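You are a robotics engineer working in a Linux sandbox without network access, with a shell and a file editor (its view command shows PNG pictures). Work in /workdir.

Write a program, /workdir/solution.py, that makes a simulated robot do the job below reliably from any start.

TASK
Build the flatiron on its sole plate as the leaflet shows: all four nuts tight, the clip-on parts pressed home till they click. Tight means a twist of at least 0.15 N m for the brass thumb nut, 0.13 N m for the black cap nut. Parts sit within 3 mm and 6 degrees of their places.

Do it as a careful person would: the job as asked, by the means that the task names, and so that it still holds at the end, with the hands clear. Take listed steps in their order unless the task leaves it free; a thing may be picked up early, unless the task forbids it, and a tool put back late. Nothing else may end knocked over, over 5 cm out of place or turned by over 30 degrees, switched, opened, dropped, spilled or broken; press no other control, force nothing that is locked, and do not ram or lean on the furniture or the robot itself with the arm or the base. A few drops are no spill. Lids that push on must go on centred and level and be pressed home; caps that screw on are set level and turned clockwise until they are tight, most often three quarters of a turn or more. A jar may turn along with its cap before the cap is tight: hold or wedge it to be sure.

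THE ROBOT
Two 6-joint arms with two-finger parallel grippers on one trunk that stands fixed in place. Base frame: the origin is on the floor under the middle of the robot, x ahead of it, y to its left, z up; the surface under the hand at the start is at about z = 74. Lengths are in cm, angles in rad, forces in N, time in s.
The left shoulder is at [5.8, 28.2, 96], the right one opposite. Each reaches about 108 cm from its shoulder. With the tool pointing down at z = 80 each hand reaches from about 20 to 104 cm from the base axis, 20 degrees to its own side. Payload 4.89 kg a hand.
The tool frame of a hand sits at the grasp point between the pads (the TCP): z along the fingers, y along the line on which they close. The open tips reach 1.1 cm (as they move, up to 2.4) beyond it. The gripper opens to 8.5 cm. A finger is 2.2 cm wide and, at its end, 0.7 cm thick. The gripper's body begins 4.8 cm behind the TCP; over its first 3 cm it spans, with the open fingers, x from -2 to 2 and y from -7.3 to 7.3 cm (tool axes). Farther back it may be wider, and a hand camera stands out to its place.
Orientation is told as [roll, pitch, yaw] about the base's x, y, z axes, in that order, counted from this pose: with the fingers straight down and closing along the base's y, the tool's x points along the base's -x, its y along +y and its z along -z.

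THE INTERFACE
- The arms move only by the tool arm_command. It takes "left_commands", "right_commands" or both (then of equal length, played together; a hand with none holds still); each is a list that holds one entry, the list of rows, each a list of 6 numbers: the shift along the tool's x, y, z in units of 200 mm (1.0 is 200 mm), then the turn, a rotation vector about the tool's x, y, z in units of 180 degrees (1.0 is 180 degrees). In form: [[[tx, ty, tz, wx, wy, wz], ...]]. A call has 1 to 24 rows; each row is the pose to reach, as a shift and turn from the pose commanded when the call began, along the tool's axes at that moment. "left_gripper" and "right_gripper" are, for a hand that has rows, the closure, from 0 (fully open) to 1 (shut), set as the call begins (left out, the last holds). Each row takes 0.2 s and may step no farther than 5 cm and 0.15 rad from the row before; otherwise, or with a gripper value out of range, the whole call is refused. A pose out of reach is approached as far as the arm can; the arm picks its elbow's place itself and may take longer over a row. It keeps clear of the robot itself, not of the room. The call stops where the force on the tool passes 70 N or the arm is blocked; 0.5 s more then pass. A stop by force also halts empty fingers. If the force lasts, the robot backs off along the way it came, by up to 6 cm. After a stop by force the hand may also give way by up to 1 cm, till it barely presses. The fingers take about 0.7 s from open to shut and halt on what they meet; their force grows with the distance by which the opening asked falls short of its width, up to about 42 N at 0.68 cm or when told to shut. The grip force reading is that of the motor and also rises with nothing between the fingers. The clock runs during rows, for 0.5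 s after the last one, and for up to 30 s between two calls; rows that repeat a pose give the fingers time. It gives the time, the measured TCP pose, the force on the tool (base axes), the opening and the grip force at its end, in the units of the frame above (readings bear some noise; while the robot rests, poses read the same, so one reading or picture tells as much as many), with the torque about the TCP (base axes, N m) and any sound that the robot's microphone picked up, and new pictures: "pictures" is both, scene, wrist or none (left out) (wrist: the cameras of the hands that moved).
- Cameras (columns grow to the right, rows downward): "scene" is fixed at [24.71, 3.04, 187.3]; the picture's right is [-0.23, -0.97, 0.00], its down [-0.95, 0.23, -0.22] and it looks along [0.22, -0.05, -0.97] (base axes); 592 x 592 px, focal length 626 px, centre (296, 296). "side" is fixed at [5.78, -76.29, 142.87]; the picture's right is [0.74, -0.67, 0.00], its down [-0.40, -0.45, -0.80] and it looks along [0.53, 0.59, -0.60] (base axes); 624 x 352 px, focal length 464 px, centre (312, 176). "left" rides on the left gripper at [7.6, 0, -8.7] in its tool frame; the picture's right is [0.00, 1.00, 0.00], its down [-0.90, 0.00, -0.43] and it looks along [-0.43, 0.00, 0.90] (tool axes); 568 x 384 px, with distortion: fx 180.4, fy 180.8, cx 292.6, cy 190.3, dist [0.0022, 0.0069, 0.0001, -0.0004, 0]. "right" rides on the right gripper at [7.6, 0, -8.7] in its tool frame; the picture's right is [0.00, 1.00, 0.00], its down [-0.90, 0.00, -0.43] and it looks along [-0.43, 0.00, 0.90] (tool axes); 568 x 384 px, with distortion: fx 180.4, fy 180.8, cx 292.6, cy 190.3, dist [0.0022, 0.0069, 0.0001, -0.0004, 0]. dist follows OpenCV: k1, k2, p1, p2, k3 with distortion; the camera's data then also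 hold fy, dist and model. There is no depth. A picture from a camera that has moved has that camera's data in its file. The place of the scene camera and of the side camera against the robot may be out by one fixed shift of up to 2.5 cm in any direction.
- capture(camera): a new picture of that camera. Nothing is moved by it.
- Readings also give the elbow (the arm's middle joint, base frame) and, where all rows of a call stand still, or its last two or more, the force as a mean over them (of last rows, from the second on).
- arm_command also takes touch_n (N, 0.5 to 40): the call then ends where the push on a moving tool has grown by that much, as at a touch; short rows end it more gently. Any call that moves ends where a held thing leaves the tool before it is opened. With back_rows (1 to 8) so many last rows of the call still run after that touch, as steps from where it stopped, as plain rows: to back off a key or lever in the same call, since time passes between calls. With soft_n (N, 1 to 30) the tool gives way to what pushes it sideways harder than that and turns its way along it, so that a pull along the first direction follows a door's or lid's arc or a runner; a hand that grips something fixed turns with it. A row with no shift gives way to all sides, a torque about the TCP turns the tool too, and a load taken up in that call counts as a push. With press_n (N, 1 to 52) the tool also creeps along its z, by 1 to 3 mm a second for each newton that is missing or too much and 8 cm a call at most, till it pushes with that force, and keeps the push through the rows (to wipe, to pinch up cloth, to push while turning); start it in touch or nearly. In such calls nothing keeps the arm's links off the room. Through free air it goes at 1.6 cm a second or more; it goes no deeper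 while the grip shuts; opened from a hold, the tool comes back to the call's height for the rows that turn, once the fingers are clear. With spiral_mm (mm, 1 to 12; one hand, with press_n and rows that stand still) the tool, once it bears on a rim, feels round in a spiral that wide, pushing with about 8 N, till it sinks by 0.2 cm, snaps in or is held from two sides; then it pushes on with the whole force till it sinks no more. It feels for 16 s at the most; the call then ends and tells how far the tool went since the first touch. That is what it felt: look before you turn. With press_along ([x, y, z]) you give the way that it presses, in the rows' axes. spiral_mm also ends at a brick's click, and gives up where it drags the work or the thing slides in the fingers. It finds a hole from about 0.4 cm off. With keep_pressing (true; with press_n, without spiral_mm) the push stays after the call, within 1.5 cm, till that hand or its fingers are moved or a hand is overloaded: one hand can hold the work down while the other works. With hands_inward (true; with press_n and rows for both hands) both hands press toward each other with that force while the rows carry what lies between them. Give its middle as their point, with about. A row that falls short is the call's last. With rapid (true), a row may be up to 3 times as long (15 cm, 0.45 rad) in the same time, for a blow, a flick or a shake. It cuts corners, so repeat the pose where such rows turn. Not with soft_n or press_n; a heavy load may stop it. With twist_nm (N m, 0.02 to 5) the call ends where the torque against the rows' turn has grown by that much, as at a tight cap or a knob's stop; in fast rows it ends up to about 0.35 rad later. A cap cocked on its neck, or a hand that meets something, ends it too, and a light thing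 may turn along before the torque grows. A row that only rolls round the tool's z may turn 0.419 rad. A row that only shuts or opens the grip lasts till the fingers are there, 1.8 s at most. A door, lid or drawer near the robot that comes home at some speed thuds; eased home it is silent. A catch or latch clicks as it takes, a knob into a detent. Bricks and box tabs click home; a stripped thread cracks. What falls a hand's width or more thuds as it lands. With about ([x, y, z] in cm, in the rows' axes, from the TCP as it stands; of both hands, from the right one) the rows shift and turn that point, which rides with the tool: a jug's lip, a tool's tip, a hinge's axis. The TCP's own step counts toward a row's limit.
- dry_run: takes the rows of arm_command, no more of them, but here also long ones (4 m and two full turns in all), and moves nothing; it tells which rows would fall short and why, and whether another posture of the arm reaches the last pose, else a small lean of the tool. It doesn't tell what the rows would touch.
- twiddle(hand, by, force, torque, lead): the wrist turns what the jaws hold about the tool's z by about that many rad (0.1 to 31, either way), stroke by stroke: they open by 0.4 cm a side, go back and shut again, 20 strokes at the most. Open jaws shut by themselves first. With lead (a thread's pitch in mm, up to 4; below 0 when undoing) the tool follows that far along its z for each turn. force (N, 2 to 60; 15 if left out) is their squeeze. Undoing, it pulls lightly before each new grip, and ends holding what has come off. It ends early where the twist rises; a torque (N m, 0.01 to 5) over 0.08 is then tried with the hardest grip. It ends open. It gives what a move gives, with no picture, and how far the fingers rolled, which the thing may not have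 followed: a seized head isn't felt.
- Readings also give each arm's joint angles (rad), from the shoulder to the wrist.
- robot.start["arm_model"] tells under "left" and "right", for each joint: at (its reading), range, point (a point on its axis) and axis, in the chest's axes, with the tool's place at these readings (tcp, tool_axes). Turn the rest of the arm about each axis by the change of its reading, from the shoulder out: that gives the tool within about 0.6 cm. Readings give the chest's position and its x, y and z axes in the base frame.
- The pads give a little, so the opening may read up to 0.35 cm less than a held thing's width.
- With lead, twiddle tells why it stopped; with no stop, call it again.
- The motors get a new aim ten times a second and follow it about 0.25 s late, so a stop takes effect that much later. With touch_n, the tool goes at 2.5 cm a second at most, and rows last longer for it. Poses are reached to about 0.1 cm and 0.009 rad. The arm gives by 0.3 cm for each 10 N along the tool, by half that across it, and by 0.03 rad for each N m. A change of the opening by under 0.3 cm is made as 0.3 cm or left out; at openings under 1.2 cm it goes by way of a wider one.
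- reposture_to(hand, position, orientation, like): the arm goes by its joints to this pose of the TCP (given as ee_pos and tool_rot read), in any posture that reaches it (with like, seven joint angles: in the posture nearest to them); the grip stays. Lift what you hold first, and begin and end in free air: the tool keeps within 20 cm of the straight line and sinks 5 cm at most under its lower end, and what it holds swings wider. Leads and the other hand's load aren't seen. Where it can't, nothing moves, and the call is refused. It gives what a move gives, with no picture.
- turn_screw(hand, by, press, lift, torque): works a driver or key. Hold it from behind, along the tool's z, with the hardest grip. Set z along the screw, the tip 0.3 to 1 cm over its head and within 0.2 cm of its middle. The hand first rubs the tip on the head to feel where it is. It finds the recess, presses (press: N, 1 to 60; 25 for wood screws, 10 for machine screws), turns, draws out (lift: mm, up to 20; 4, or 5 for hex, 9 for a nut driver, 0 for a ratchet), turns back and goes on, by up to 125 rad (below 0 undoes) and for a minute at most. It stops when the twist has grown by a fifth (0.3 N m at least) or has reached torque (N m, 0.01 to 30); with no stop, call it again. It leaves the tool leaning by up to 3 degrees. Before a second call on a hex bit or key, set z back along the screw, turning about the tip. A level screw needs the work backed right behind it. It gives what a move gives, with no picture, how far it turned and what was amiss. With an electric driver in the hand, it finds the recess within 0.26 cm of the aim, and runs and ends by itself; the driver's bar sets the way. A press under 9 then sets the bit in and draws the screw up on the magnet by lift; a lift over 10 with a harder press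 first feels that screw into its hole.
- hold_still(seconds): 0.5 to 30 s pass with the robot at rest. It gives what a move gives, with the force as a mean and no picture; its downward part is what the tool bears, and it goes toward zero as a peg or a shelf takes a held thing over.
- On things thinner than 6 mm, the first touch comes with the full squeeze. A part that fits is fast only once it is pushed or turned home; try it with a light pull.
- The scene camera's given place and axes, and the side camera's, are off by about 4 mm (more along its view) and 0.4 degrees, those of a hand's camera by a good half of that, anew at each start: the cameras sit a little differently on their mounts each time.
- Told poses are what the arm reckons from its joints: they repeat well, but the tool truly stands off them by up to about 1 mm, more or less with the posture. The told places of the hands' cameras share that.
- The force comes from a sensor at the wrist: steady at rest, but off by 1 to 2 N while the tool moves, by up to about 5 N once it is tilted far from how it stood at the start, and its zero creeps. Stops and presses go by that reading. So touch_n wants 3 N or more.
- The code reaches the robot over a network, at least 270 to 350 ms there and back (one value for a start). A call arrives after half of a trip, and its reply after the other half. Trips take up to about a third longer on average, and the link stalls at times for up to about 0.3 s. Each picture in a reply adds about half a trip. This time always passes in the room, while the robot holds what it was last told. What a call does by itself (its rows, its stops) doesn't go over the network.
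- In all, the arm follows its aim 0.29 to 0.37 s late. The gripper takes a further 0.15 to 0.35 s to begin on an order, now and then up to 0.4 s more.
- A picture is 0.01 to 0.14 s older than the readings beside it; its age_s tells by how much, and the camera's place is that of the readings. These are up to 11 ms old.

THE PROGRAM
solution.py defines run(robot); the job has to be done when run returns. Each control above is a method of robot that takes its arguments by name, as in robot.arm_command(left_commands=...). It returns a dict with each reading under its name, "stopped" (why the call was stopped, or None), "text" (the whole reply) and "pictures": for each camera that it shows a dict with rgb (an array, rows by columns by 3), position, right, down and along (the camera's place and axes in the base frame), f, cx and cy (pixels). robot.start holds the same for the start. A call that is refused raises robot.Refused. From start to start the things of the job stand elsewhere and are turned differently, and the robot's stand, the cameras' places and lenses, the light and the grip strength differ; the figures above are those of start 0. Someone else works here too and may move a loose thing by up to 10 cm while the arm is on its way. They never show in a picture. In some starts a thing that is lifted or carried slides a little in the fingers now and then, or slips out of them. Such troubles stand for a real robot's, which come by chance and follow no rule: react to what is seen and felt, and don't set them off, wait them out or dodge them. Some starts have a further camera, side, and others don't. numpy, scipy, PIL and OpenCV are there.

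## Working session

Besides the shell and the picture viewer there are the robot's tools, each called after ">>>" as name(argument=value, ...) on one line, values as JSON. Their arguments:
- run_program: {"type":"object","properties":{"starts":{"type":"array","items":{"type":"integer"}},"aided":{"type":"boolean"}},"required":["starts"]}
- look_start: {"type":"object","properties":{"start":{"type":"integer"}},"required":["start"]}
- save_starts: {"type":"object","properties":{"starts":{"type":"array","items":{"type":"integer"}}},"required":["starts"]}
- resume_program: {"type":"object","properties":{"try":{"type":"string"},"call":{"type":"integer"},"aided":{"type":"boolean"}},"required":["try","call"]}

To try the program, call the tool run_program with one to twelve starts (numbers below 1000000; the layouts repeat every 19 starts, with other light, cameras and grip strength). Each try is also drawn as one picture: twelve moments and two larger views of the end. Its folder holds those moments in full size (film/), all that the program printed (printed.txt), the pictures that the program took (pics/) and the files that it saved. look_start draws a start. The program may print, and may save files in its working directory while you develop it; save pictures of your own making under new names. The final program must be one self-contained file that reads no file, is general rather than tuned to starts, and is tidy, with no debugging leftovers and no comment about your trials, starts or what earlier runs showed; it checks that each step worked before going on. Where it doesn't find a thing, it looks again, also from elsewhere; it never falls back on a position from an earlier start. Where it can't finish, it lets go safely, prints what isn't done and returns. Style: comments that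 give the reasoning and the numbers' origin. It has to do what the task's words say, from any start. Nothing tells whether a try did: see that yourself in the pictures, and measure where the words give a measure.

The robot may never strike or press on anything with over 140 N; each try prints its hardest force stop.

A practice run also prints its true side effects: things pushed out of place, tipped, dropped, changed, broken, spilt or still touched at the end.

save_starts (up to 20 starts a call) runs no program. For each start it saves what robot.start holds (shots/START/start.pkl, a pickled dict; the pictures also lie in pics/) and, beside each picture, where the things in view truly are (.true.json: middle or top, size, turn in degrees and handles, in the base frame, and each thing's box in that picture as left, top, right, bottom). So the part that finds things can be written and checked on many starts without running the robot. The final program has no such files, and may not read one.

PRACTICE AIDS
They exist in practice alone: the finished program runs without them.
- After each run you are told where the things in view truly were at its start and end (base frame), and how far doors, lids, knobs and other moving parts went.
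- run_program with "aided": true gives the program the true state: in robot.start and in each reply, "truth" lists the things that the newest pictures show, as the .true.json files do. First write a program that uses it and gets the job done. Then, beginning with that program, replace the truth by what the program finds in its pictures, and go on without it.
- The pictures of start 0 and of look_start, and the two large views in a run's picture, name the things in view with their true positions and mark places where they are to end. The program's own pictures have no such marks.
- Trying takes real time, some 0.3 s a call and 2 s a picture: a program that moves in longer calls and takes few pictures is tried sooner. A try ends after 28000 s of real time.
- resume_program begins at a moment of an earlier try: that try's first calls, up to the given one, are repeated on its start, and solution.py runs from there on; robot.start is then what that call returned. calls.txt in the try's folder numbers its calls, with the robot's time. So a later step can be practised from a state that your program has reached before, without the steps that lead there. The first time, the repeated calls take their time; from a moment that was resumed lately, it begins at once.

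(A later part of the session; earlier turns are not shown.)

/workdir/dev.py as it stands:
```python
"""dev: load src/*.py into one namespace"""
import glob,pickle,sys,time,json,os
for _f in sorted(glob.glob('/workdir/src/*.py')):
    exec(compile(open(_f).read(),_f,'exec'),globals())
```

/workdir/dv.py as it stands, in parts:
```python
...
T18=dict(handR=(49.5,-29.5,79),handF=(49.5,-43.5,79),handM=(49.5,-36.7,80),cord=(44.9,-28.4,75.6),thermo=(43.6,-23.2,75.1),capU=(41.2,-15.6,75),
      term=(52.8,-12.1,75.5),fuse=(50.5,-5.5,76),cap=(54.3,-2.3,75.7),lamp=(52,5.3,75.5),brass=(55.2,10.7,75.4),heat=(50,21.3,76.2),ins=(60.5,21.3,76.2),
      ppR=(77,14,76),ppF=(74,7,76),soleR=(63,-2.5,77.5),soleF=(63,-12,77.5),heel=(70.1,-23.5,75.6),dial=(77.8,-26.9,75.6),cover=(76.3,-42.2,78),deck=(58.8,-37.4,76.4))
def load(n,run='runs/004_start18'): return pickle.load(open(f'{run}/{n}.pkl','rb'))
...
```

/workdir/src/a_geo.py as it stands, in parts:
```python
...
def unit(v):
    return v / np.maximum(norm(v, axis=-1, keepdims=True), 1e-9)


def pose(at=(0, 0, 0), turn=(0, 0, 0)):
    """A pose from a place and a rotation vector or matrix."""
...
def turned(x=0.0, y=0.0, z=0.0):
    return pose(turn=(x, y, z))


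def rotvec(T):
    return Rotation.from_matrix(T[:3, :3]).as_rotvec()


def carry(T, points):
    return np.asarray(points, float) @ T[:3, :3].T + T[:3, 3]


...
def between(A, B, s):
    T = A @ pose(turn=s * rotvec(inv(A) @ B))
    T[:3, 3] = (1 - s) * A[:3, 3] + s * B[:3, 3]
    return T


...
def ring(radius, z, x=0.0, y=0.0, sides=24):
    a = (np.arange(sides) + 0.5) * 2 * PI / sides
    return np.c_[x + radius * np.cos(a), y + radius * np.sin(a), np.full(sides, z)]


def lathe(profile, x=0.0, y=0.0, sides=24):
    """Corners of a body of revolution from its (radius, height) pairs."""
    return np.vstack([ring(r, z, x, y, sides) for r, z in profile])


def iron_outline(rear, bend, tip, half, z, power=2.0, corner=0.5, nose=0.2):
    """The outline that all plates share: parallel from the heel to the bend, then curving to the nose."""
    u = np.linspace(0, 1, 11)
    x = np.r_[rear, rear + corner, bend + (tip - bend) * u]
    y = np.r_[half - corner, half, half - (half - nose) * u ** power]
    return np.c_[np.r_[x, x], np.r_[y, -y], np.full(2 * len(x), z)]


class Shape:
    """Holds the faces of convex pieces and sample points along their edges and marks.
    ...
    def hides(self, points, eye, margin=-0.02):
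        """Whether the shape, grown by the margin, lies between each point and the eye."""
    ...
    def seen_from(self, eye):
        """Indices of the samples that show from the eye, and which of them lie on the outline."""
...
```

View /workdir/v/a.png

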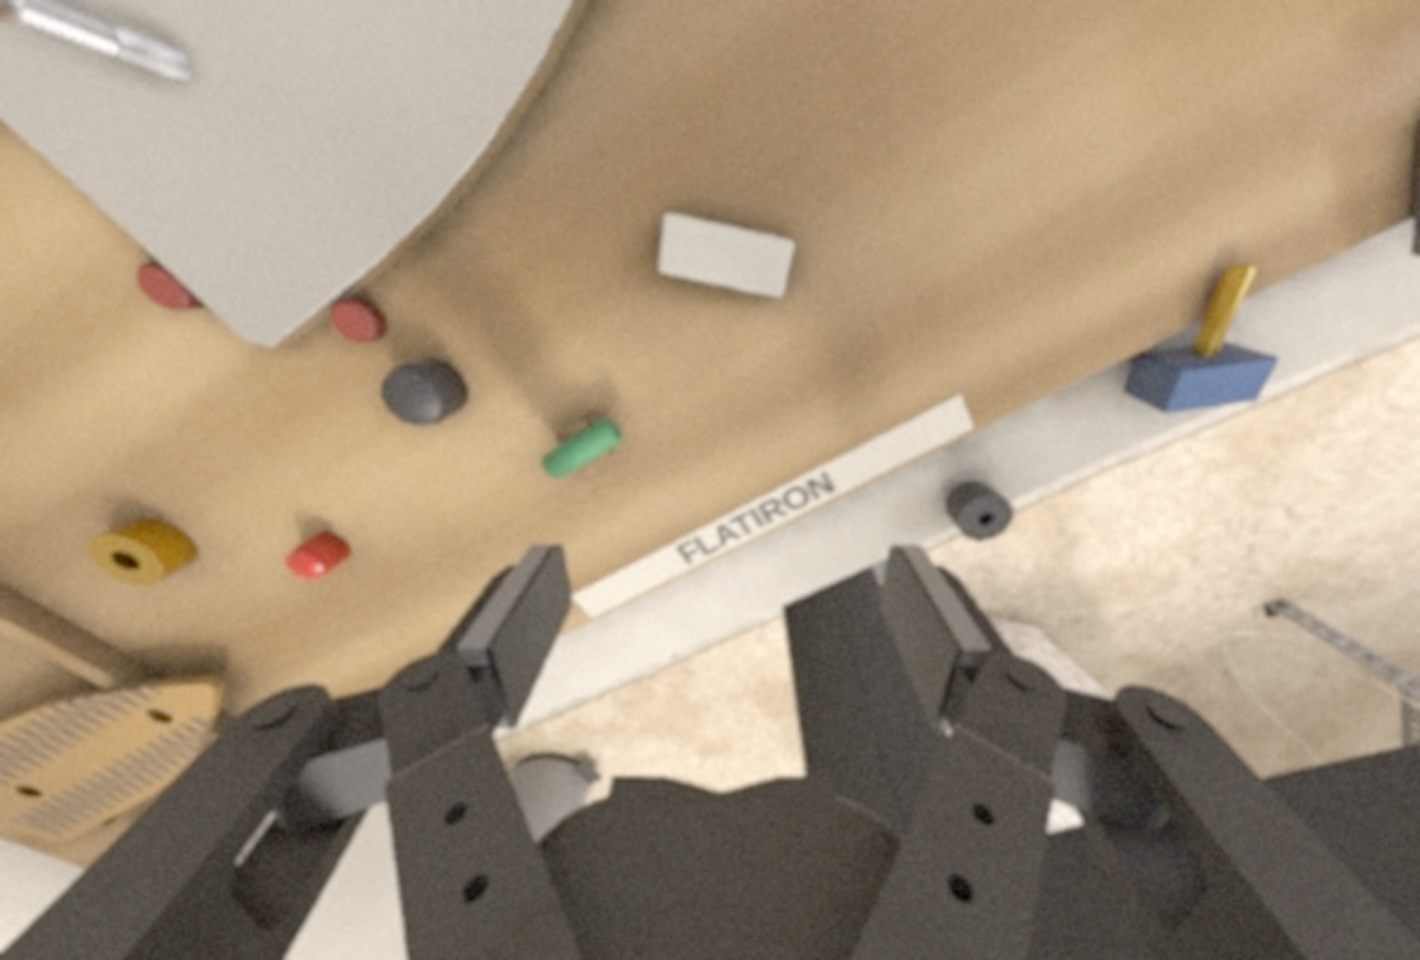

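```bash
cd /workdir; python3 - <<'E'
from dv import *
from scipy.spatial.transform import Rotation as Rot
np.set_printoptions(precision=3,suppress=True,linewidth=150)
P=[(n,k,load(f'{n}{k}')) for n in T18 for k in range(5)]
A=np.vstack([np.c_[p['R'],np.eye(3)] for _,_,p in P]); b=np.concatenate([p['position']-p['tcp'] for _,_,p in P])
x=np.linalg.lstsq(A,b,rcond=None)[0]; print(x,(A@x-b).reshape(-1,3).std(0))
for n,k,p in P[::4]:
    Rc=np.c_[p['right'],p['down'],p['along']]
    print(n,k,p['tcp'],p['position']-p['tcp']-p['R']@x[:3],Rot.from_matrix(p['R'].T@Rc).as_rotvec(),p['age_s'])
E
```

```text
[ 7.577  0.    -8.687  0.07  -0.025  0.106] [0.017 0.015 0.016]
handR 0 [ 49.47 -36.41  84.55] [ 0.064 -0.038  0.11 ] [-0.349 -0.347  1.543] 0.013
handR 4 [ 42.9  -25.58  84.33] [ 0.082 -0.063  0.098] [-0.348 -0.349  1.54 ] 0.029
handF 3 [ 49.44 -50.37  84.49] [ 0.095 -0.024  0.149] [-0.348 -0.346  1.543] 0.027
handM 2 [ 51.29 -30.16  89.57] [ 0.105 -0.035  0.073] [-0.351 -0.349  1.541] 0.023
cord 1 [ 46.65 -21.86  83.01] [ 0.075 -0.063  0.082] [-0.349 -0.349  1.542] 0.027
thermo 0 [ 43.52 -30.07  83.06] [ 0.082 -0.028  0.11 ] [-0.348 -0.348  1.543] 0.04
thermo 4 [ 37.   -19.31  82.79] [ 0.065 -0.024  0.088] [-0.348 -0.35   1.542] 0.043
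capU 3 [ 41.17 -22.49  80.12] [ 0.045 -0.028  0.08 ] [-0.348 -0.348  1.543] 0.027
term 2 [54.55 -5.53 80.54] [ 0.076 -0.028  0.13 ] [-0.349 -0.349  1.542] 0.016
fuse 1 [52.28  1.1  80.99] [ 0.075 -0.032  0.111] [-0.349 -0.35   1.543] 0.021
cap 0 [54.27 -9.23 81.03] [ 0.064 -0.002  0.097] [-0.349 -0.348  1.542] 0.026
cap 4 [47.72  1.61 80.82] [ 0.086 -0.029  0.103] [-0.35  -0.35   1.541] 0.035
lamp 3 [51.93 -1.55 80.51] [ 0.094 -0.028  0.12 ] [-0.349 -0.348  1.542] 0.024
brass 2 [56.93 17.22 80.51] [ 0.074 -0.012  0.142] [-0.349 -0.349  1.542] 0.029
heat 1 [51.77 27.88 83.72] [ 0.048 -0.044  0.099] [-0.349 -0.349  1.541] 0.034
ins 0 [60.42 14.43 83.73] [ 0.088 -0.03   0.099] [-0.349 -0.348  1.542] 0.023
ins 4 [53.92 25.19 83.48] [ 0.035 -0.008  0.118] [-0.347 -0.349  1.542] 0.039
ppR 3 [75.34  7.42 80.93] [ 0.028 -0.04   0.115] [-0.349 -0.347  1.542] 0.017
ppF 2 [74.25 13.98 80.74] [ 0.08  -0.022  0.115] [-0.35  -0.349  1.542] 0.015
soleR 1 [63.07  4.53 82.98] [ 0.069 -0.015  0.094] [-0.35  -0.349  1.542] 0.021
soleF 0 [ 61.21 -18.37  83.31] [ 0.061 -0.022  0.128] [-0.349 -0.346  1.543] 0.027
soleF 4 [54.75 -7.62 82.62] [0.055 0.005 0.101] [-0.348 -0.348  1.541] 0.023
heel 3 [ 68.35 -29.92  81.72] [ 0.067 -0.039  0.102] [-0.349 -0.347  1.542] 0.021
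dial 2 [ 77.93 -19.97  81.86] [ 0.068 -0.035  0.153] [-0.35  -0.349  1.542] 0.025
cover 1 [ 76.07 -35.14  87.9 ] [ 0.082 -0.009  0.105] [-0.349 -0.35   1.541] 0.023
deck 0 [ 56.71 -43.71  87.67] [ 0.046 -0.017  0.096] [-0.35  -0.348  1.543] 0.028
deck 4 [ 50.23 -32.9   86.94] [ 0.098 -0.02   0.088] [-0.349 -0.35   1.541] 0.03
```

```bash
cd /workdir; cat > src/c_view.py <<'E'


# ----------------------------------------------------------------------------
# Pictures, and fitting shapes to their edges
# ----------------------------------------------------------------------------

# Brightness and two colour differences. Colour counts double, as shadows change it less.
CHANNELS = np.array([[1 / 3, 1 / 3, 1 / 3], [2, -2, 0], [1, 1, -2]], np.float32)


class View:
    """A picture with its camera's pose. `screens` are (shape, pose) pairs that may hide things."""

    def __init__(self, picture, camera, screens=()):
        self.rgb = np.asarray(picture['rgb'])
        self.image = self.rgb.astype(np.float32) @ CHANNELS.T
        self.focal = np.array([picture['f'], picture.get('fy', picture['f'])])
        self.centre = np.array([picture['cx'], picture['cy']]) - 0.5
        self.lens = picture.get('dist', np.zeros(5))
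        self.camera = camera
        self.screens = list(screens)

    @property
    def eye(self):
        return self.camera[:3, 3]

    def project(self, points):
        q = (points - self.eye) @ self.camera[:3, :3]
        xy = np.clip(q[..., :2] / np.maximum(q[..., 2:], 0.1), -3, 3)
        x, y = xy[..., 0], xy[..., 1]
        k1, k2, p1, p2, _ = self.lens
        r2 = x * x + y * y
        skew = np.stack([2 * p1 * x * y + p2 * (r2 + 2 * x * x), p1 * (r2 + 2 * y * y) + 2 * p2 * x * y], -1)
        return (xy * (1 + k1 * r2 + k2 * r2 * r2)[..., None] + skew) * self.focal + self.centre

    def on_level(self, pixel, z):
        """Where the ray through a pixel meets the height z."""
        xy = (np.asarray(pixel) - self.centre) / self.focal
        r2 = xy @ xy
        ray = self.camera[:3, :3] @ np.r_[xy / (1 + self.lens[0] * r2 + self.lens[1] * r2 * r2), 1]
        return self.eye + ray * (z - self.eye[2]) / ray[2]

    def sees(self, points, border=3):
        uv = self.project(points)
        ok = ((uv > border) & (uv < np.array(self.rgb.shape[1::-1]) - 1 - border)).all(1)
        for shape, T in self.screens:
            if ok.any():
                back = inv(T)
                ok[ok] = ~shape.hides(carry(back, points[ok]), carry(back, self.eye), 0.08)
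        return ok

    def sample(self, uv, image=None):
        image = self.image if image is None else image
        grid = uv.reshape(len(uv), -1, 2).astype(np.float32)
        out = cv2.remap(image, grid, None, cv2.INTER_LINEAR, borderMode=cv2.BORDER_REPLICATE)
        return out.reshape(uv.shape[:-1] + image.shape[2:])


class Edges:
    """For each visible sample of a shape, the picture's edge strength across it (half-pixel steps)."""

    def __init__(self, shape, T, view, reach):
        i, outline = shape.seen_from(carry(inv(T), view.eye))
        points = carry(T, shape.points[i])
        ok = view.sees(points)
        self.index, self.outline, self.points = i[ok], outline[ok], points[ok]
        self.count = len(self.index)
        if not self.count:
            return
        i = self.index
        self.uv = view.project(self.points)
        slope = np.stack([view.project(self.points + 0.01 * e) - self.uv for e in np.eye(3)], -1) / 0.01
        along = (slope @ (shape.steps[i] @ T[:3, :3].T)[..., None])[..., 0]
        self.length = np.minimum(norm(along, axis=1), 4.0)
        along = unit(along)
        face = unit(shape.n1[i] + shape.n2[i])
        out = np.where(shape.mark[i, None], shape.n1[i] - shape.n1[i].round(), face) @ T[:3, :3].T
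        across = along[:, ::-1] * [1, -1]
        across *= np.where((across * (slope @ out[..., None])[..., 0]).sum(1) < 0, -1, 1)[:, None]
        self.across = across
        self.slope = (across[:, None] @ slope)[:, 0]
        span = np.arange(-2 * reach - 4, 2 * reach + 5) / 2
        line = self.uv[:, None] + span[:, None] * across[:, None]
        self.profile = sum(view.sample(line + s * along[:, None]) for s in (-1, 0, 1)) / 3
        change = self.profile[:, 4:] + self.profile[:, 3:-1] - self.profile[:, 1:-3] - self.profile[:, :-4]
        level = self.profile[:, :, 0].mean(1, keepdims=True) + 20
        sign = shape.sign[i, None]
        self.strength = np.where(sign == 0, norm(change, axis=2), np.maximum(-sign * change[..., 0], 0)) / level / 2
        self.offsets = span[2:-2]

    def nearest(self, width):
        """Offset (pixels) and clearness (0 to 1) of the best edge about each sample."""
        e = self.strength
        lo, mid, hi = e[:, :-2], e[:, 1:-1], e[:, 2:]
        at = self.offsets[1:-1] + 0.25 * np.clip((hi - lo) / np.maximum(2 * mid - lo - hi, 1e-6), -1, 1)
        clear = mid ** 2 / (mid ** 2 + 0.12 ** 2) * (mid >= lo) * (mid > hi)
        k = np.argmax(clear * mid ** 0.3 / (1 + (at / width) ** 2), axis=1)
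        rows = np.arange(len(k))
        return at[rows, k], clear[rows, k]
E
cat > calib_dims.py <<'E'
from dev import *
import dv
np.set_printoptions(precision=3,suppress=True,linewidth=170)
MOUNT=pose((7.577,0,-8.687),np.array([[0,1,0],[-.9028,0,-.43],[-.43,0,.9028]]).T); MOUNT[:3,:3]=Rotation.from_matrix(MOUNT[:3,:3]).as_matrix()
GR=Shape([box((-1.2,1.2),(s*4.2,s*7.5)[::s],(-7,1.15)) for s in (1,-1)]+[box((-2.2,2.2),(-7.5,7.5),(-12,-3.5))])
def hole(r,z,x=0,up=1,sign=-1): return (ring(r,z,x,sides=12),EZ*up,sign)
def slab(a,b,c,h,z0,z1,pw,co=.5,no=.2): return np.vstack([iron_outline(a,b,c,h,z,pw,co,no) for z in (z0,z1)])
def sole_o(d,z,k=''):
    o=iron_outline(d['rear'+k],d['bend'+k],d['tip'+k],d['half'+k],z,d['pw'+k],d['co'+k],d['no'+k]); o[[0,1,13,14],1]*=d['tap'+k]; return o
def rect(x0,x1,y0,y1,z): return (np.array([[x0,y0,z],[x1,y0,z],[x1,y1,z],[x0,y1,z]]),EZ,0)
M={}
def model(n,views,T,free,**d):
    def deco(f): M[n]=dict(views=views,T=T,d=d,f=f,free=free)
    return deco
D=np.radians
def P(x,y,z,yaw): return pose((x,y,z),(0,0,D(yaw)))
FL=[2,3,4,5]; AL=list(range(6))
@model('ins',['ins','heat'],P(60.5,21.3,76.2,-90),FL,rear=-7.6,bend=-1.5,tip=7.6,half=3,pw=2,co=.5,no=.2,r=.42,s=4.4)
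def _(d): return [slab(d['rear'],d['bend'],d['tip'],d['half'],-.4,0,d['pw'],d['co'],d['no'])],[hole(d['r'],0,x) for x in(-d['s'],d['s'])]
@model('deck',['deck'],P(58.8,-36.7,76.5,-90),FL,rear=-8,bend=0,tip=9.4,half=3,pw=2,co=.5,no=.2,r=.28,s=4.4,r0=.42,a=-7,b=6.8,r2=.3,t=.7)
def _(d): return [slab(d['rear'],d['bend'],d['tip'],d['half'],-d['t'],0,d['pw'],d['co'],d['no'])],[hole(d['r'],0,x) for x in(-d['s'],d['s'])]+[hole(d['r0'],0),hole(d['r2'],0,d['a']),hole(d['r2'],0,d['b'])]
@model('pp',['ppR','ppF'],P(75.3,10.2,75.5,-113),FL,rear=-7.6,bend=-1.5,tip=7.6,half=3,r=.42,s=4.4,t=.6,fx0=-3.6,fx1=-.4,fy0=-2.9,fy1=-1.4,fz=.6)
def _(d): return [slab(d['rear'],d['bend'],d['tip'],d['half'],-d['t'],0,2),box((d['fx0'],d['fx1']),(d['fy0'],d['fy1']),(-.1,d['fz']))],[hole(d['r'],0,x) for x in(-d['s'],d['s'])]
@model('sole',['soleR','soleF','cap'],P(62.8,-8.1,75.7,-89),FL,rear=-8.8,bend=-3.5,tip=11.8,half=5,pw=2,co=.5,no=.2,tap=.98,t=.8)
def _(d): return [np.vstack([sole_o(d,z) for z in (-d['t'],0)])],[]
@model('cover',['cover','dial','deck'],P(75.45,-43.05,78.4,44),FL,rear=-8.6,bend=-3.5,tip=11,half=4.85,pw=2,co=.5,no=.2,tap=.98,rearT=-8.2,bendT=-3.5,tipT=10.3,halfT=4.25,pwT=2,coT=.5,noT=.2,tapT=.98,r=.28,r0=.42,s=4.4,t=3.5)
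def _(d): return [np.vstack([sole_o(d,-d['t']),sole_o(d,0,'T')])],[hole(d['r'],0,x) for x in(-d['s'],d['s'])]+[hole(d['r0'],0)]
@model('brass',['brass','lamp'],P(55.2,10.7,76,-132),FL,r=1.12,h=1.1,r0=.4)
def _(d): return [lathe([(d['r'],-d['h']),(d['r'],0)],sides=12)],[hole(d['r0'],0)]
@model('capU',['capU'],P(41.2,-15.6,75.6,57),FL,r=.95,h=1.3,r0=.26)
def _(d): return [lathe([(d['r'],-d['h']),(d['r'],0)],sides=12)],[hole(d['r0'],0)]
@model('cap',['cap','fuse','lamp','term'],P(54.3,-2.3,74.9,177),FL,r=.95,h=1.3,r1=.7,h1=1.55)
def _(d): return [lathe([(d['r'],0),(d['r'],d['h']),(d['r1'],d['h1'])],sides=12)],[]
@model('lamp',['lamp','brass','cap'],P(52.3,5.55,74.9,0),[3,4,5],r=.62,h=1.,r1=.4,h1=1.4)
def _(d): return [lathe([(d['r'],0),(d['r'],d['h']),(d['r1'],d['h1'])])],[]
@model('dial',['dial','heel'],P(77.8,-26.9,76.2,0),[3,4,5],r=2.,h=1.3)
def _(d): return [lathe([(d['r'],-d['h']),(d['r'],0)])],[]
@model('term',['term','fuse'],P(52.8,-12.1,75.45,60),FL,a=1.7,b=.68,c=.55)
def _(d): return [box((-d['a'],d['a']),(-d['b'],d['b']),(-d['c'],d['c']))],[]
@model('fuse',['fuse','cap'],P(50.5,-5.5,76.15,0)@turned(x=PI/2),[0,1,3,4,5],r=.45,h=1.3)
def _(d): return [lathe([(d['r']-.08,-d['h']),(d['r'],.08-d['h']),(d['r'],d['h']-.08),(d['r']-.08,d['h'])])],[]
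@model('heel',['heel','dial'],P(70.1,-23.5,75.6,31),FL,a=2.7,b=1.8,c=.7)
def _(d): return [box((-d['a'],d['a']),(-d['b'],d['b']),(-d['c'],d['c']))],[]
def views(names,X):
    out=[]
    for n in names:
        for k in range(5):
            key=f'{n}{k}'
            if key not in VC:
                p=dv.load(key); cam=pose(p['position']-[.07,-.025,.106],Rotation.from_matrix(np.c_[p['right'],p['down'],p['along']]).as_matrix())
                tool=between(pose(p['tcp'],p['R']),cam@inv(MOUNT),.5)
                VC[key]=View(p,tool@MOUNT,[(GR,tool)]); VC[key].tool=tool; VC[key].key=key
            v=VC[key]; v.camera=v.tool@X; out.append(v)
    return out
VC={}
def step(d): return pose(d[3:],d[:3])
def run(names,X,sched,fixX=False,pr=.15):
  for m in M.values(): m.setdefault('d0',dict(m['d']))
  for it,(reach,width,dims) in enumerate(sched):
    cols=7; lay={}
    for n in names: lay[n]=cols; cols+=6+len(M[n]['d'])
    H=np.zeros((cols,cols)); g=np.zeros(cols); st={}
    for n in names:
        m=M[n]; pc,mk=m['f'](m['d']); S=Shape(pc,mk,creases=m.get('cr',True)); a,b,s=S.ends; dP=[]
        for k in m['d']:
            d=dict(m['d']); d[k]+=1e-3; pc2,mk2=m['f'](d); V=(np.vstack(list(pc2)+[q[0] for q in mk2])-S.vertices)/1e-3
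            dP.append(V[a]*(1-s)+V[b]*s)
        dP=np.stack(dP,-1); rr=[];ww=[]
        for v in views(m['views'],X):
            e=Edges(S,m['T'],v,reach)
            if not e.count: continue
            r,c=e.nearest(width); w=c*e.length/(1+(r/(width*.5))**2)**2
            go=e.slope@m['T'][:3,:3]; gc=e.slope@v.camera[:3,:3]; Xc=carry(inv(v.camera),e.points)
            J=np.zeros((e.count,cols)); J[:,:6]=-np.c_[np.cross(Xc,gc),gc]; o=lay[n]
            J[:,o:o+6]=np.c_[np.cross(S.points[e.index],go),go]
            if dims: J[:,o+6:o+6+dP.shape[2]]=(go[:,None]@dP[e.index])[:,0]
            H+=J.T@(J*w[:,None]); g+=J.T@(w*r); rr.append(r); ww.append(w)
        rr=np.concatenate(rr);ww=np.concatenate(ww); st[n]=np.sqrt((ww*rr**2).sum()/ww.sum())
        o=lay[n]
        for k in range(6): H[o+k,o+k]+=1 if k in m['free'] else 1e12
        for j,k in enumerate(m['d']): H[o+6+j,o+6+j]+=1/pr**2; g[o+6+j]+=(m['d0'][k]-m['d'][k])/pr**2
    H[range(7),range(7)]+=1e12 if fixX else 1
    x=np.linalg.solve(H,g); X=X@step(x[:6])
    for n in names:
        m=M[n]; o=lay[n]; m['T']=m['T']@step(x[o:o+6])
        for j,k in enumerate(m['d']): m['d'][k]+=x[o+6+j]
  dX=inv(MOUNT)@X; print('X',X[:3,3],np.degrees(rotvec(dX)))
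  for n in names: m=M[n]; print(n,f'{st[n]:.2f}',m['T'][:3,3],np.degrees(rotvec(m['T'])),' '.join(f'{k}={v:.3f}' for k,v in m['d'].items()))
  return X
def overlay(S,T,v,n=380,half=None):
    c=v.project(carry(T,S.middle)); e=Edges(S,T,v,2)
    h=half or max(12,np.abs(v.project(carry(T,S.corners))-c).max()*1.15); h=min(h,200); s=n/2/h
    A=np.array([[s,0,n/2-s*c[0]],[0,s,n/2-s*c[1]]]); im=cv2.warpAffine(v.rgb[...,::-1].copy(),A,(n,n),flags=cv2.INTER_CUBIC); im=(255*(im/255.)**.7).astype(np.uint8)
    if e.count:
        for q in e.uv@A[:,:2].T+A[:,2]: cv2.circle(im,(int(q[0]*16),int(q[1]*16)),14,(255,255,0),-1,cv2.LINE_AA,4)
    return im
def show(names,X,out,idx=range(5)):
    cv2.imwrite(out,np.vstack([np.hstack([overlay(Shape(*M[n]['f'](M[n]['d']),creases=M[n].get('cr',True)),M[n]['T'],views(M[n]['views'],X)[i]) for i in idx]) for n in names]))
if __name__=='__main__':
    N=[n for n in M if n not in('term','heel')]
    X=run(N,MOUNT,[(8,5,0)]*4+[(5,3,0)]*2+[(4,2,1)]*4+[(3,1.2,1)]*5)
    pickle.dump(X,open('X18.pkl','wb'))
    show(['sole','cover','pp','cap'],X,'v/a.png')
E
time python3 calib_dims.py
```

```text
X [ 7.532  0.117 -8.767] [ 0.116  0.02  -0.139]
ins 0.21 [60.47  21.332 76.116] [ -0.      0.    -90.007] rear=-7.600 bend=-2.076 tip=7.605 half=3.006 pw=1.961 co=0.517 no=0.210 r=0.437 s=4.402
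deck 0.14 [ 58.8   -36.661  76.44 ] [  0.  -0. -90.] rear=-8.036 bend=-0.160 tip=9.424 half=3.028 pw=1.982 co=0.529 no=0.219 r=0.278 s=4.406 r0=0.441 a=-7.002 b=6.813 r2=0.288 t=0.682
pp 0.26 [75.28  10.165 75.384] [   0.      0.   -113.11] rear=-7.595 bend=-2.146 tip=7.588 half=3.005 r=0.456 s=4.406 t=0.523 fx0=-3.573 fx1=-0.429 fy0=-2.867 fy1=-1.429 fz=0.591
sole 0.32 [62.645 -8.233 75.666] [ -0.     -0.    -88.764] rear=-8.859 bend=-3.511 tip=11.870 half=5.047 pw=1.951 co=0.470 no=0.224 tap=0.985 t=0.272
cover 0.24 [ 75.41  -43.014  78.314] [-0.     0.    44.343] rear=-8.586 bend=-3.540 tip=11.001 half=4.778 pw=1.957 co=0.498 no=0.110 tap=0.996 rearT=-8.403 bendT=-3.652 tipT=10.182 halfT=4.210 pwT=1.979 coT=0.499 noT=0.219 tapT=1.001 r=0.281 r0=0.436 s=4.392 t=3.594
brass 0.28 [55.165 10.715 75.934] [  -0.       0.    -147.513] r=1.095 h=1.063 r0=0.421
capU 0.25 [ 41.174 -15.618  75.575] [ 0.    -0.    42.404] r=0.939 h=1.135 r0=0.262
cap 0.25 [54.27  -2.286 74.85 ] [ -0.      0.    162.377] r=0.928 h=1.121 r1=0.853 h1=1.379
lamp 0.38 [51.97   5.695 74.846] [ 0.  0. -0.] r=0.665 h=0.952 r1=0.485 h1=1.361
dial 0.31 [ 77.766 -26.867  76.046] [ 0.  0. -0.] r=1.941 h=1.260
fuse 0.22 [50.467 -5.481 76.081] [90.017  0.038  0.039] r=0.439 h=1.275
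real	0m3.616s
user	0m6.435s
sys	0m0.353s
```

View /workdir/v/a.png

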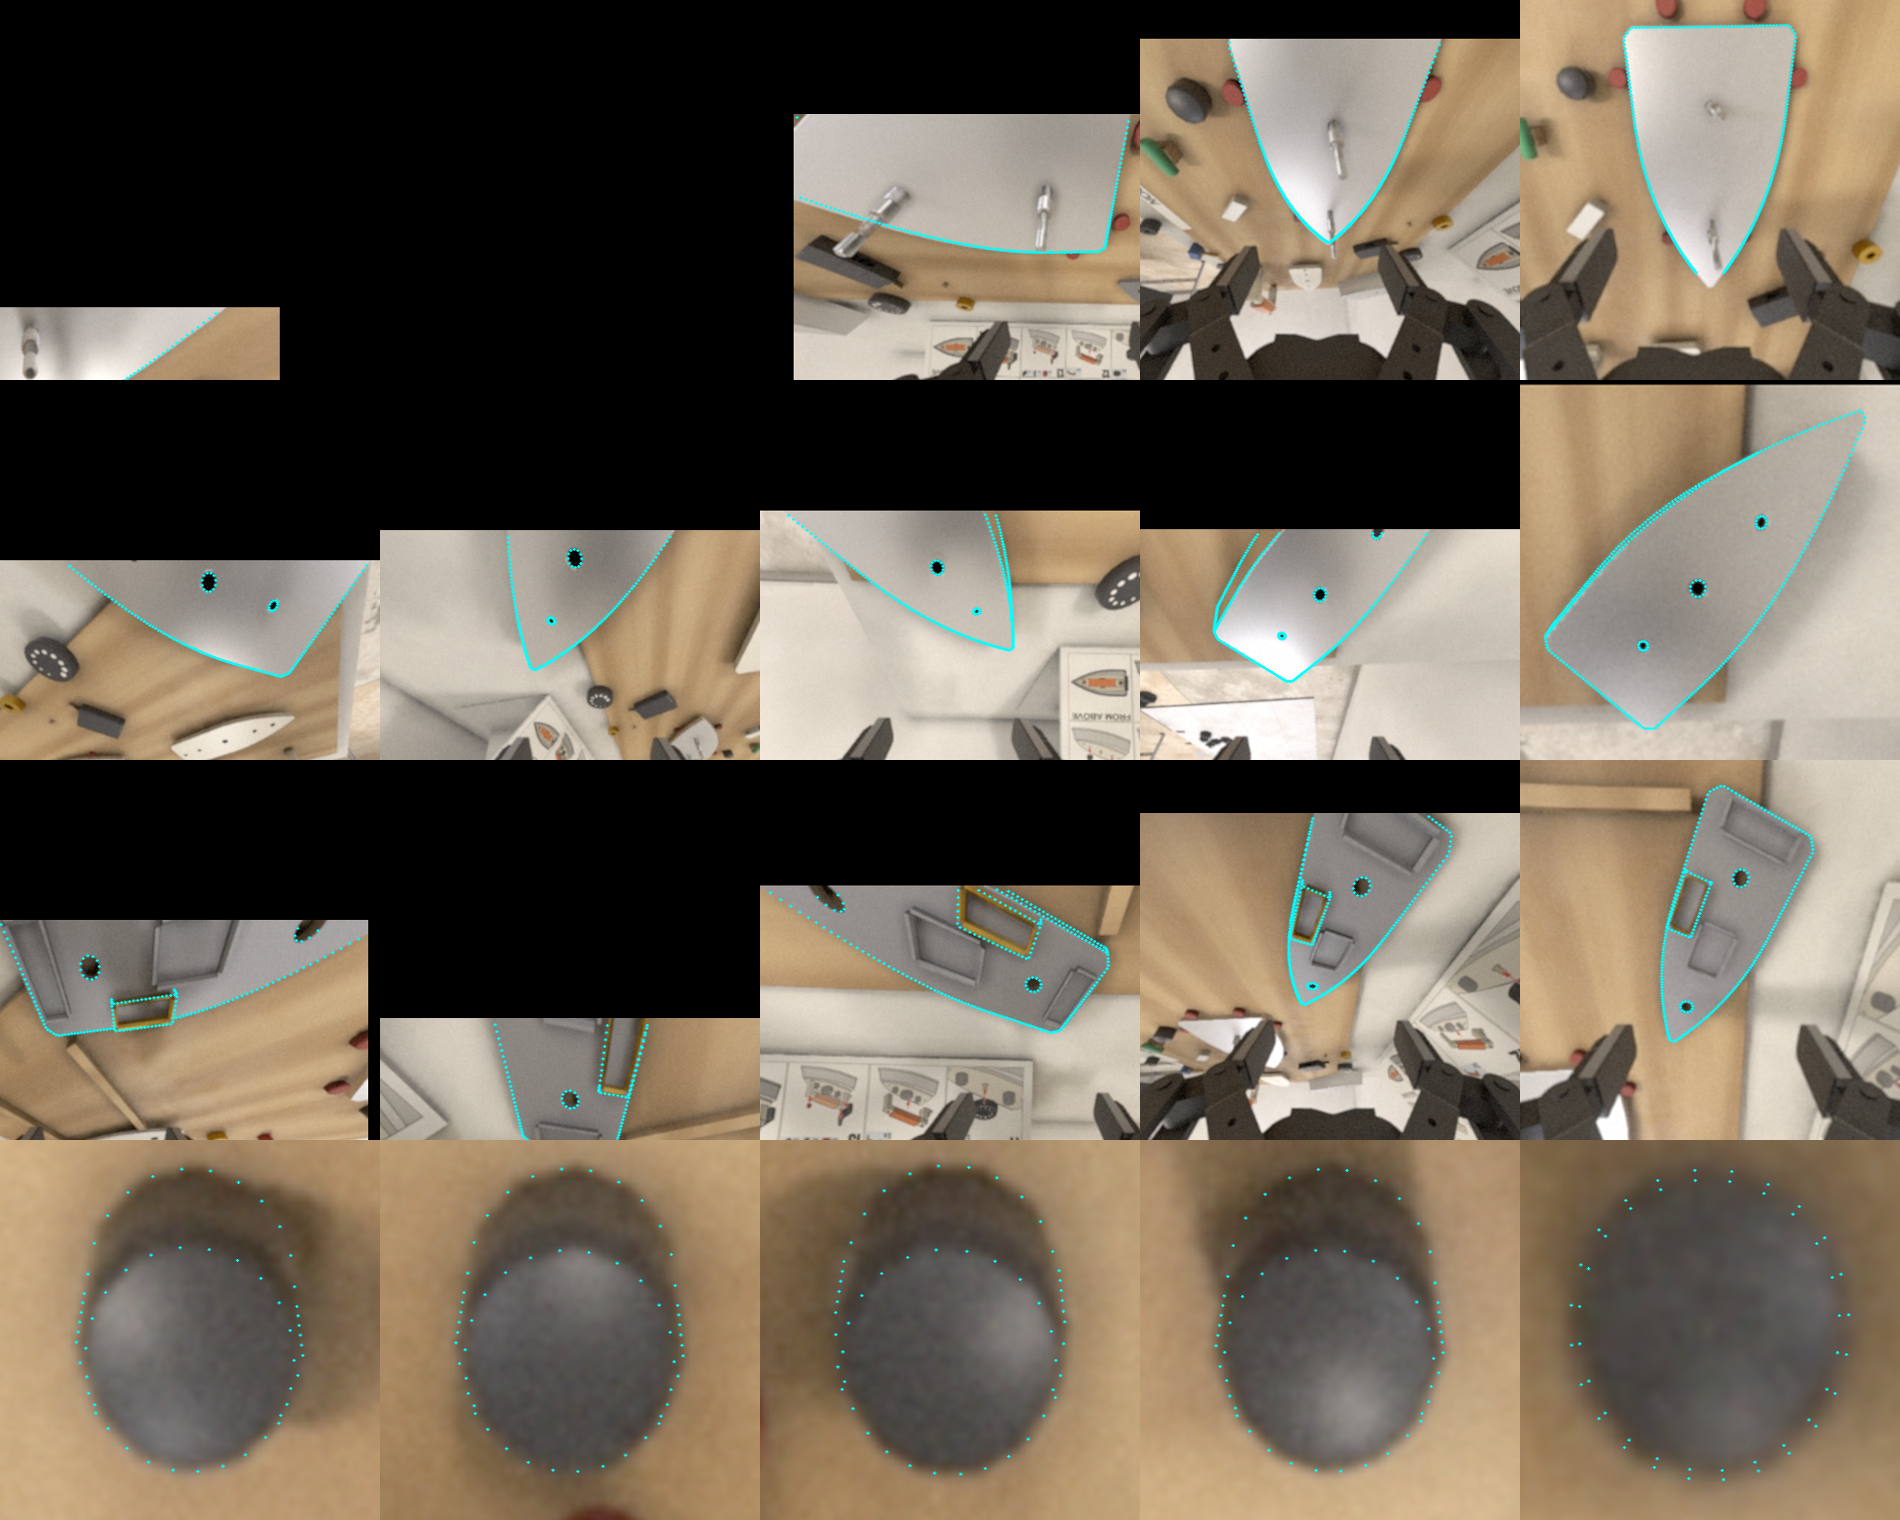

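```bash
cd /workdir; cat > ov.py <<'E'
from calib_dims import *
X=pickle.load(open('X18.pkl','rb'))
def V(key): return views([key[:-1]],X)[int(key[-1])]
def orth(v,T,hx,hy,s,grid=.5,gam=.75):
    gx=(np.arange(int(2*hx*s))+.5)/s-hx; gy=hy-(np.arange(int(2*hy*s))+.5)/s
    Q=T[:3,3]+gx[None,:,None]*T[:3,0]+gy[:,None,None]*T[:3,1]
    uv=v.project(Q).astype(np.float32)
    im=cv2.remap(v.rgb[...,::-1].copy(),uv,None,cv2.INTER_CUBIC); im=(255*(im/255.)**gam).astype(np.uint8)
    for x in np.arange(-int(hx),hx,grid):
        for y in np.arange(-int(hy),hy,grid):
            cv2.circle(im,(int((x+hx)*s),int((hy-y)*s)),1 if (x%1 or y%1) else 2 if x and y else 3,(255,255,0),-1)
    return im
def facing(v,c):
    d=unit((np.array(c)-v.eye)*[1,1,0]); r=np.cross(d,EZ); return pose(c,np.c_[r,EZ,np.cross(r,EZ)])
E
python3 - <<'E'
from ov import *
S=P(62.645,-8.233,75.666,-88.764)
ims=[]
for k,x in (('soleR1',4.4),('soleR2',-4.4),('soleR3',4.4),('soleF0',-4.4),('soleF1',4.4),('fuse2',-4.4)):
    v=V(k); c=carry(S,[x,0,3]); ims.append(orth(v,facing(v,c),1,3.5,110)); print(k,np.degrees(np.arcsin(unit(v.eye-c)[2])))
PP=P(75.28,10.165,75.384,-113.11)
a=np.hstack(ims)
b=np.vstack([orth(V('ppR4'),PP@pose((-3,0,.35)),5,3.5,55),orth(V('ppR2'),PP@pose((-3,0,.35)),5,3.5,55)])
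cv2.imwrite('v/a.png',np.hstack([a,b]))
E
```

```text
soleR1 48.58854851065171
soleR2 54.68556389533649
soleR3 29.51531708728316
soleF0 65.493567330884
soleF1 55.330189050266284
fuse2 21.77151105333545
```

View /workdir/v/a.png

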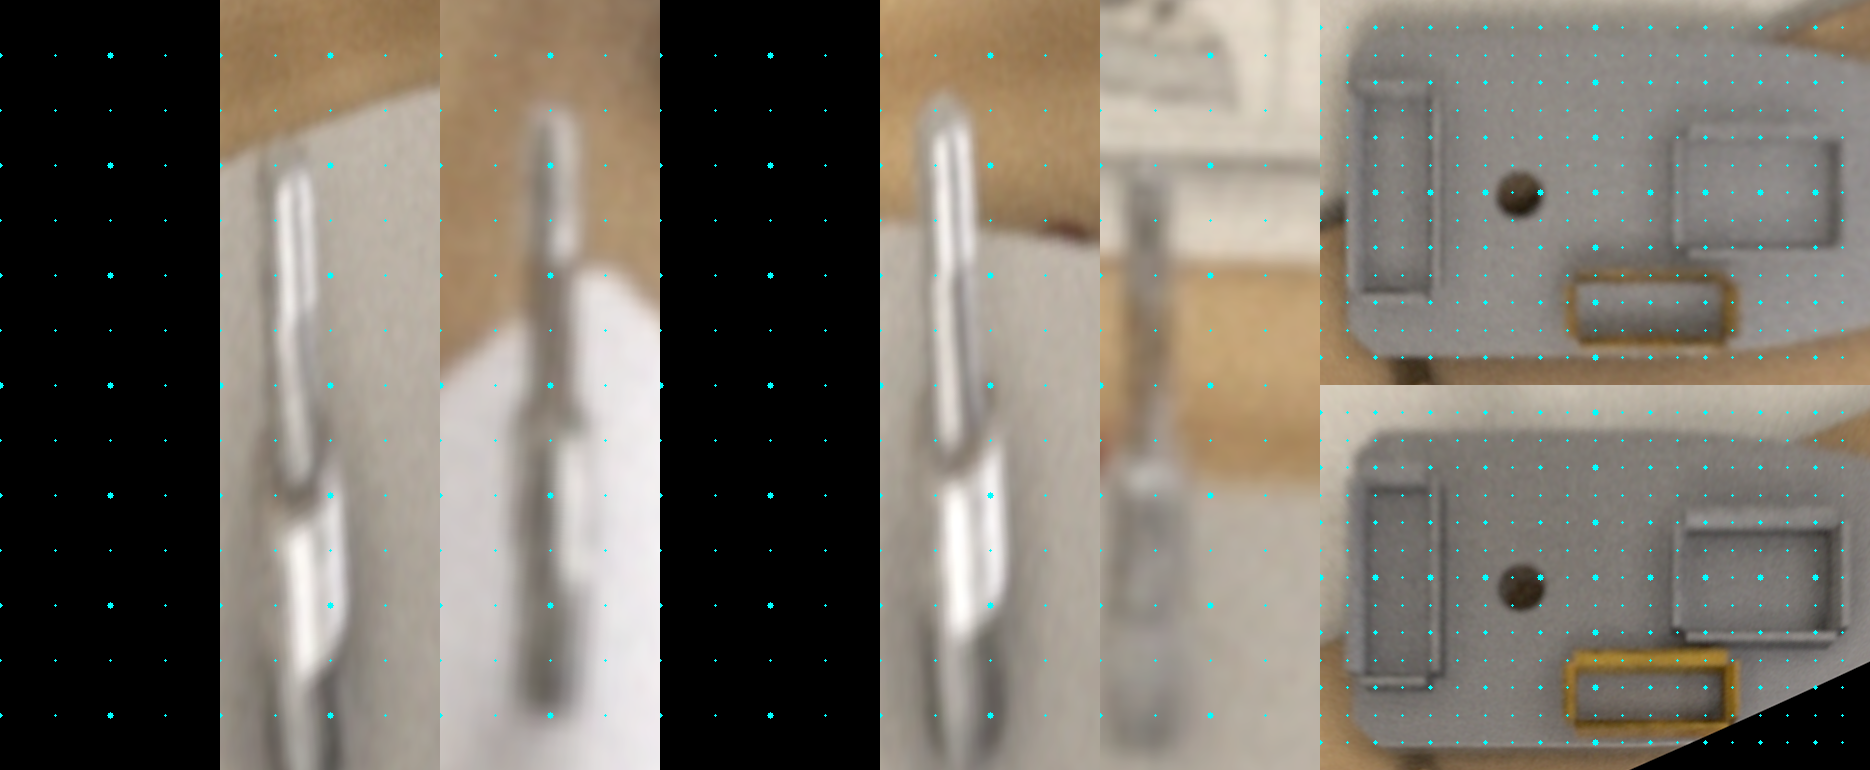

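```bash
cd /workdir; cat > calib2.py <<'E'
from ov import *
@model('studs',['soleR','soleF','cap','fuse','term'],P(62.645,-8.233,75.666,-88.764)@pose((0.6,0,0)),FL,s=4.4,r=.24,h=5.2,r1=.36,h1=2.4)
def _(d): return [lathe(p,x,sides=16) for x in(-d['s'],d['s']) for p in([(d['r'],1.),(d['r'],d['h']-.1),(d['r']-.1,d['h'])],[(d['r1'],1.2),(d['r1'],d['h1'])])],[]
M['studs']['cr']=False
def pocket(d,k):
    x,y,a,b,h=[d[k+c] for c in 'xyabh']; return rect(x-a,x+a,y-b,y+b,h)
@model('thermo',['thermo','cord','capU'],pose((43.6,-23.2,75.1),(0,0,D(68-90)))@turned(y=D(82))@turned(z=PI/2)@pose((0,0,-1.9)),AL,a=1.3,b=.9,h=1.3,r=.28,h1=3.8)
def _(d): return [box((-d['a'],d['a']),(-d['b'],d['b']),(0,d['h'])),lathe([(d['r'],1),(d['r'],d['h1']-.1),(d['r']-.1,d['h1'])],sides=16)],[]
@model('cord',['cord','thermo','handR'],pose((44.9,-28.4,75.6),(0,0,D(170)))@turned(y=D(97))@pose((0,0,-1.8)),[0,1,3,4,5],r=.8,h=1.2,r1=.45,h1=3.6,r0=.33)
def _(d): return [lathe([(d['r'],0),(d['r'],d['h']),(d['r1'],d['h1'])])],[hole(d['r0'],0,up=-1)]
@model('handle',['handR','handF','handM','cord','deck'],P(49.5,-36.7,75.7,-90),FL,x0=-7.9,x1=7.7,w=1.05,z0=4.1,z1=5.6,g0=-5.2,g1=5,gw=1.25,gz0=3.9,gz1=5.8,r1=-6,rw=1.25,rz=5,f0=5.9,fw=1.05,t0=-9.2,tw=1.1,tz=.9,tz0=.3,pr=-6.9,pf=6.7,pz=6.2,p=.26,kx=-8.6,kt=.2,kw=.7,kz=1.9)
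def _(d):
    w=d['w']
    return [box((d['x0'],d['x1']),(-w,w),(d['z0'],d['z1']),.2),box((d['g0'],d['g1']),(-d['gw'],d['gw']),(d['gz0'],d['gz1']),.3),box((d['x0'],d['r1']),(-d['rw'],d['rw']),(0,d['rz']),.2),box((d['f0'],d['x1']),(-d['fw'],d['fw']),(0,5),.2),
     box((d['t0'],-7.5),(-d['tw'],d['tw']),(d['tz0'],d['tz'])),box((d['kx']-d['kt'],d['kx']+d['kt']),(-d['kw'],d['kw']),(.5,d['kz']))]+[lathe([(d['p'],5),(d['p'],d['pz'])],d[k],sides=12) for k in('pr','pf')],[]
M['handle']['cr']=False
if __name__=='__main__':
    show(['studs','thermo','cord','handle'],X,'v/a.png',[1,2,4,7,9])
E
python3 calib2.py
```

```text
(no output)
```

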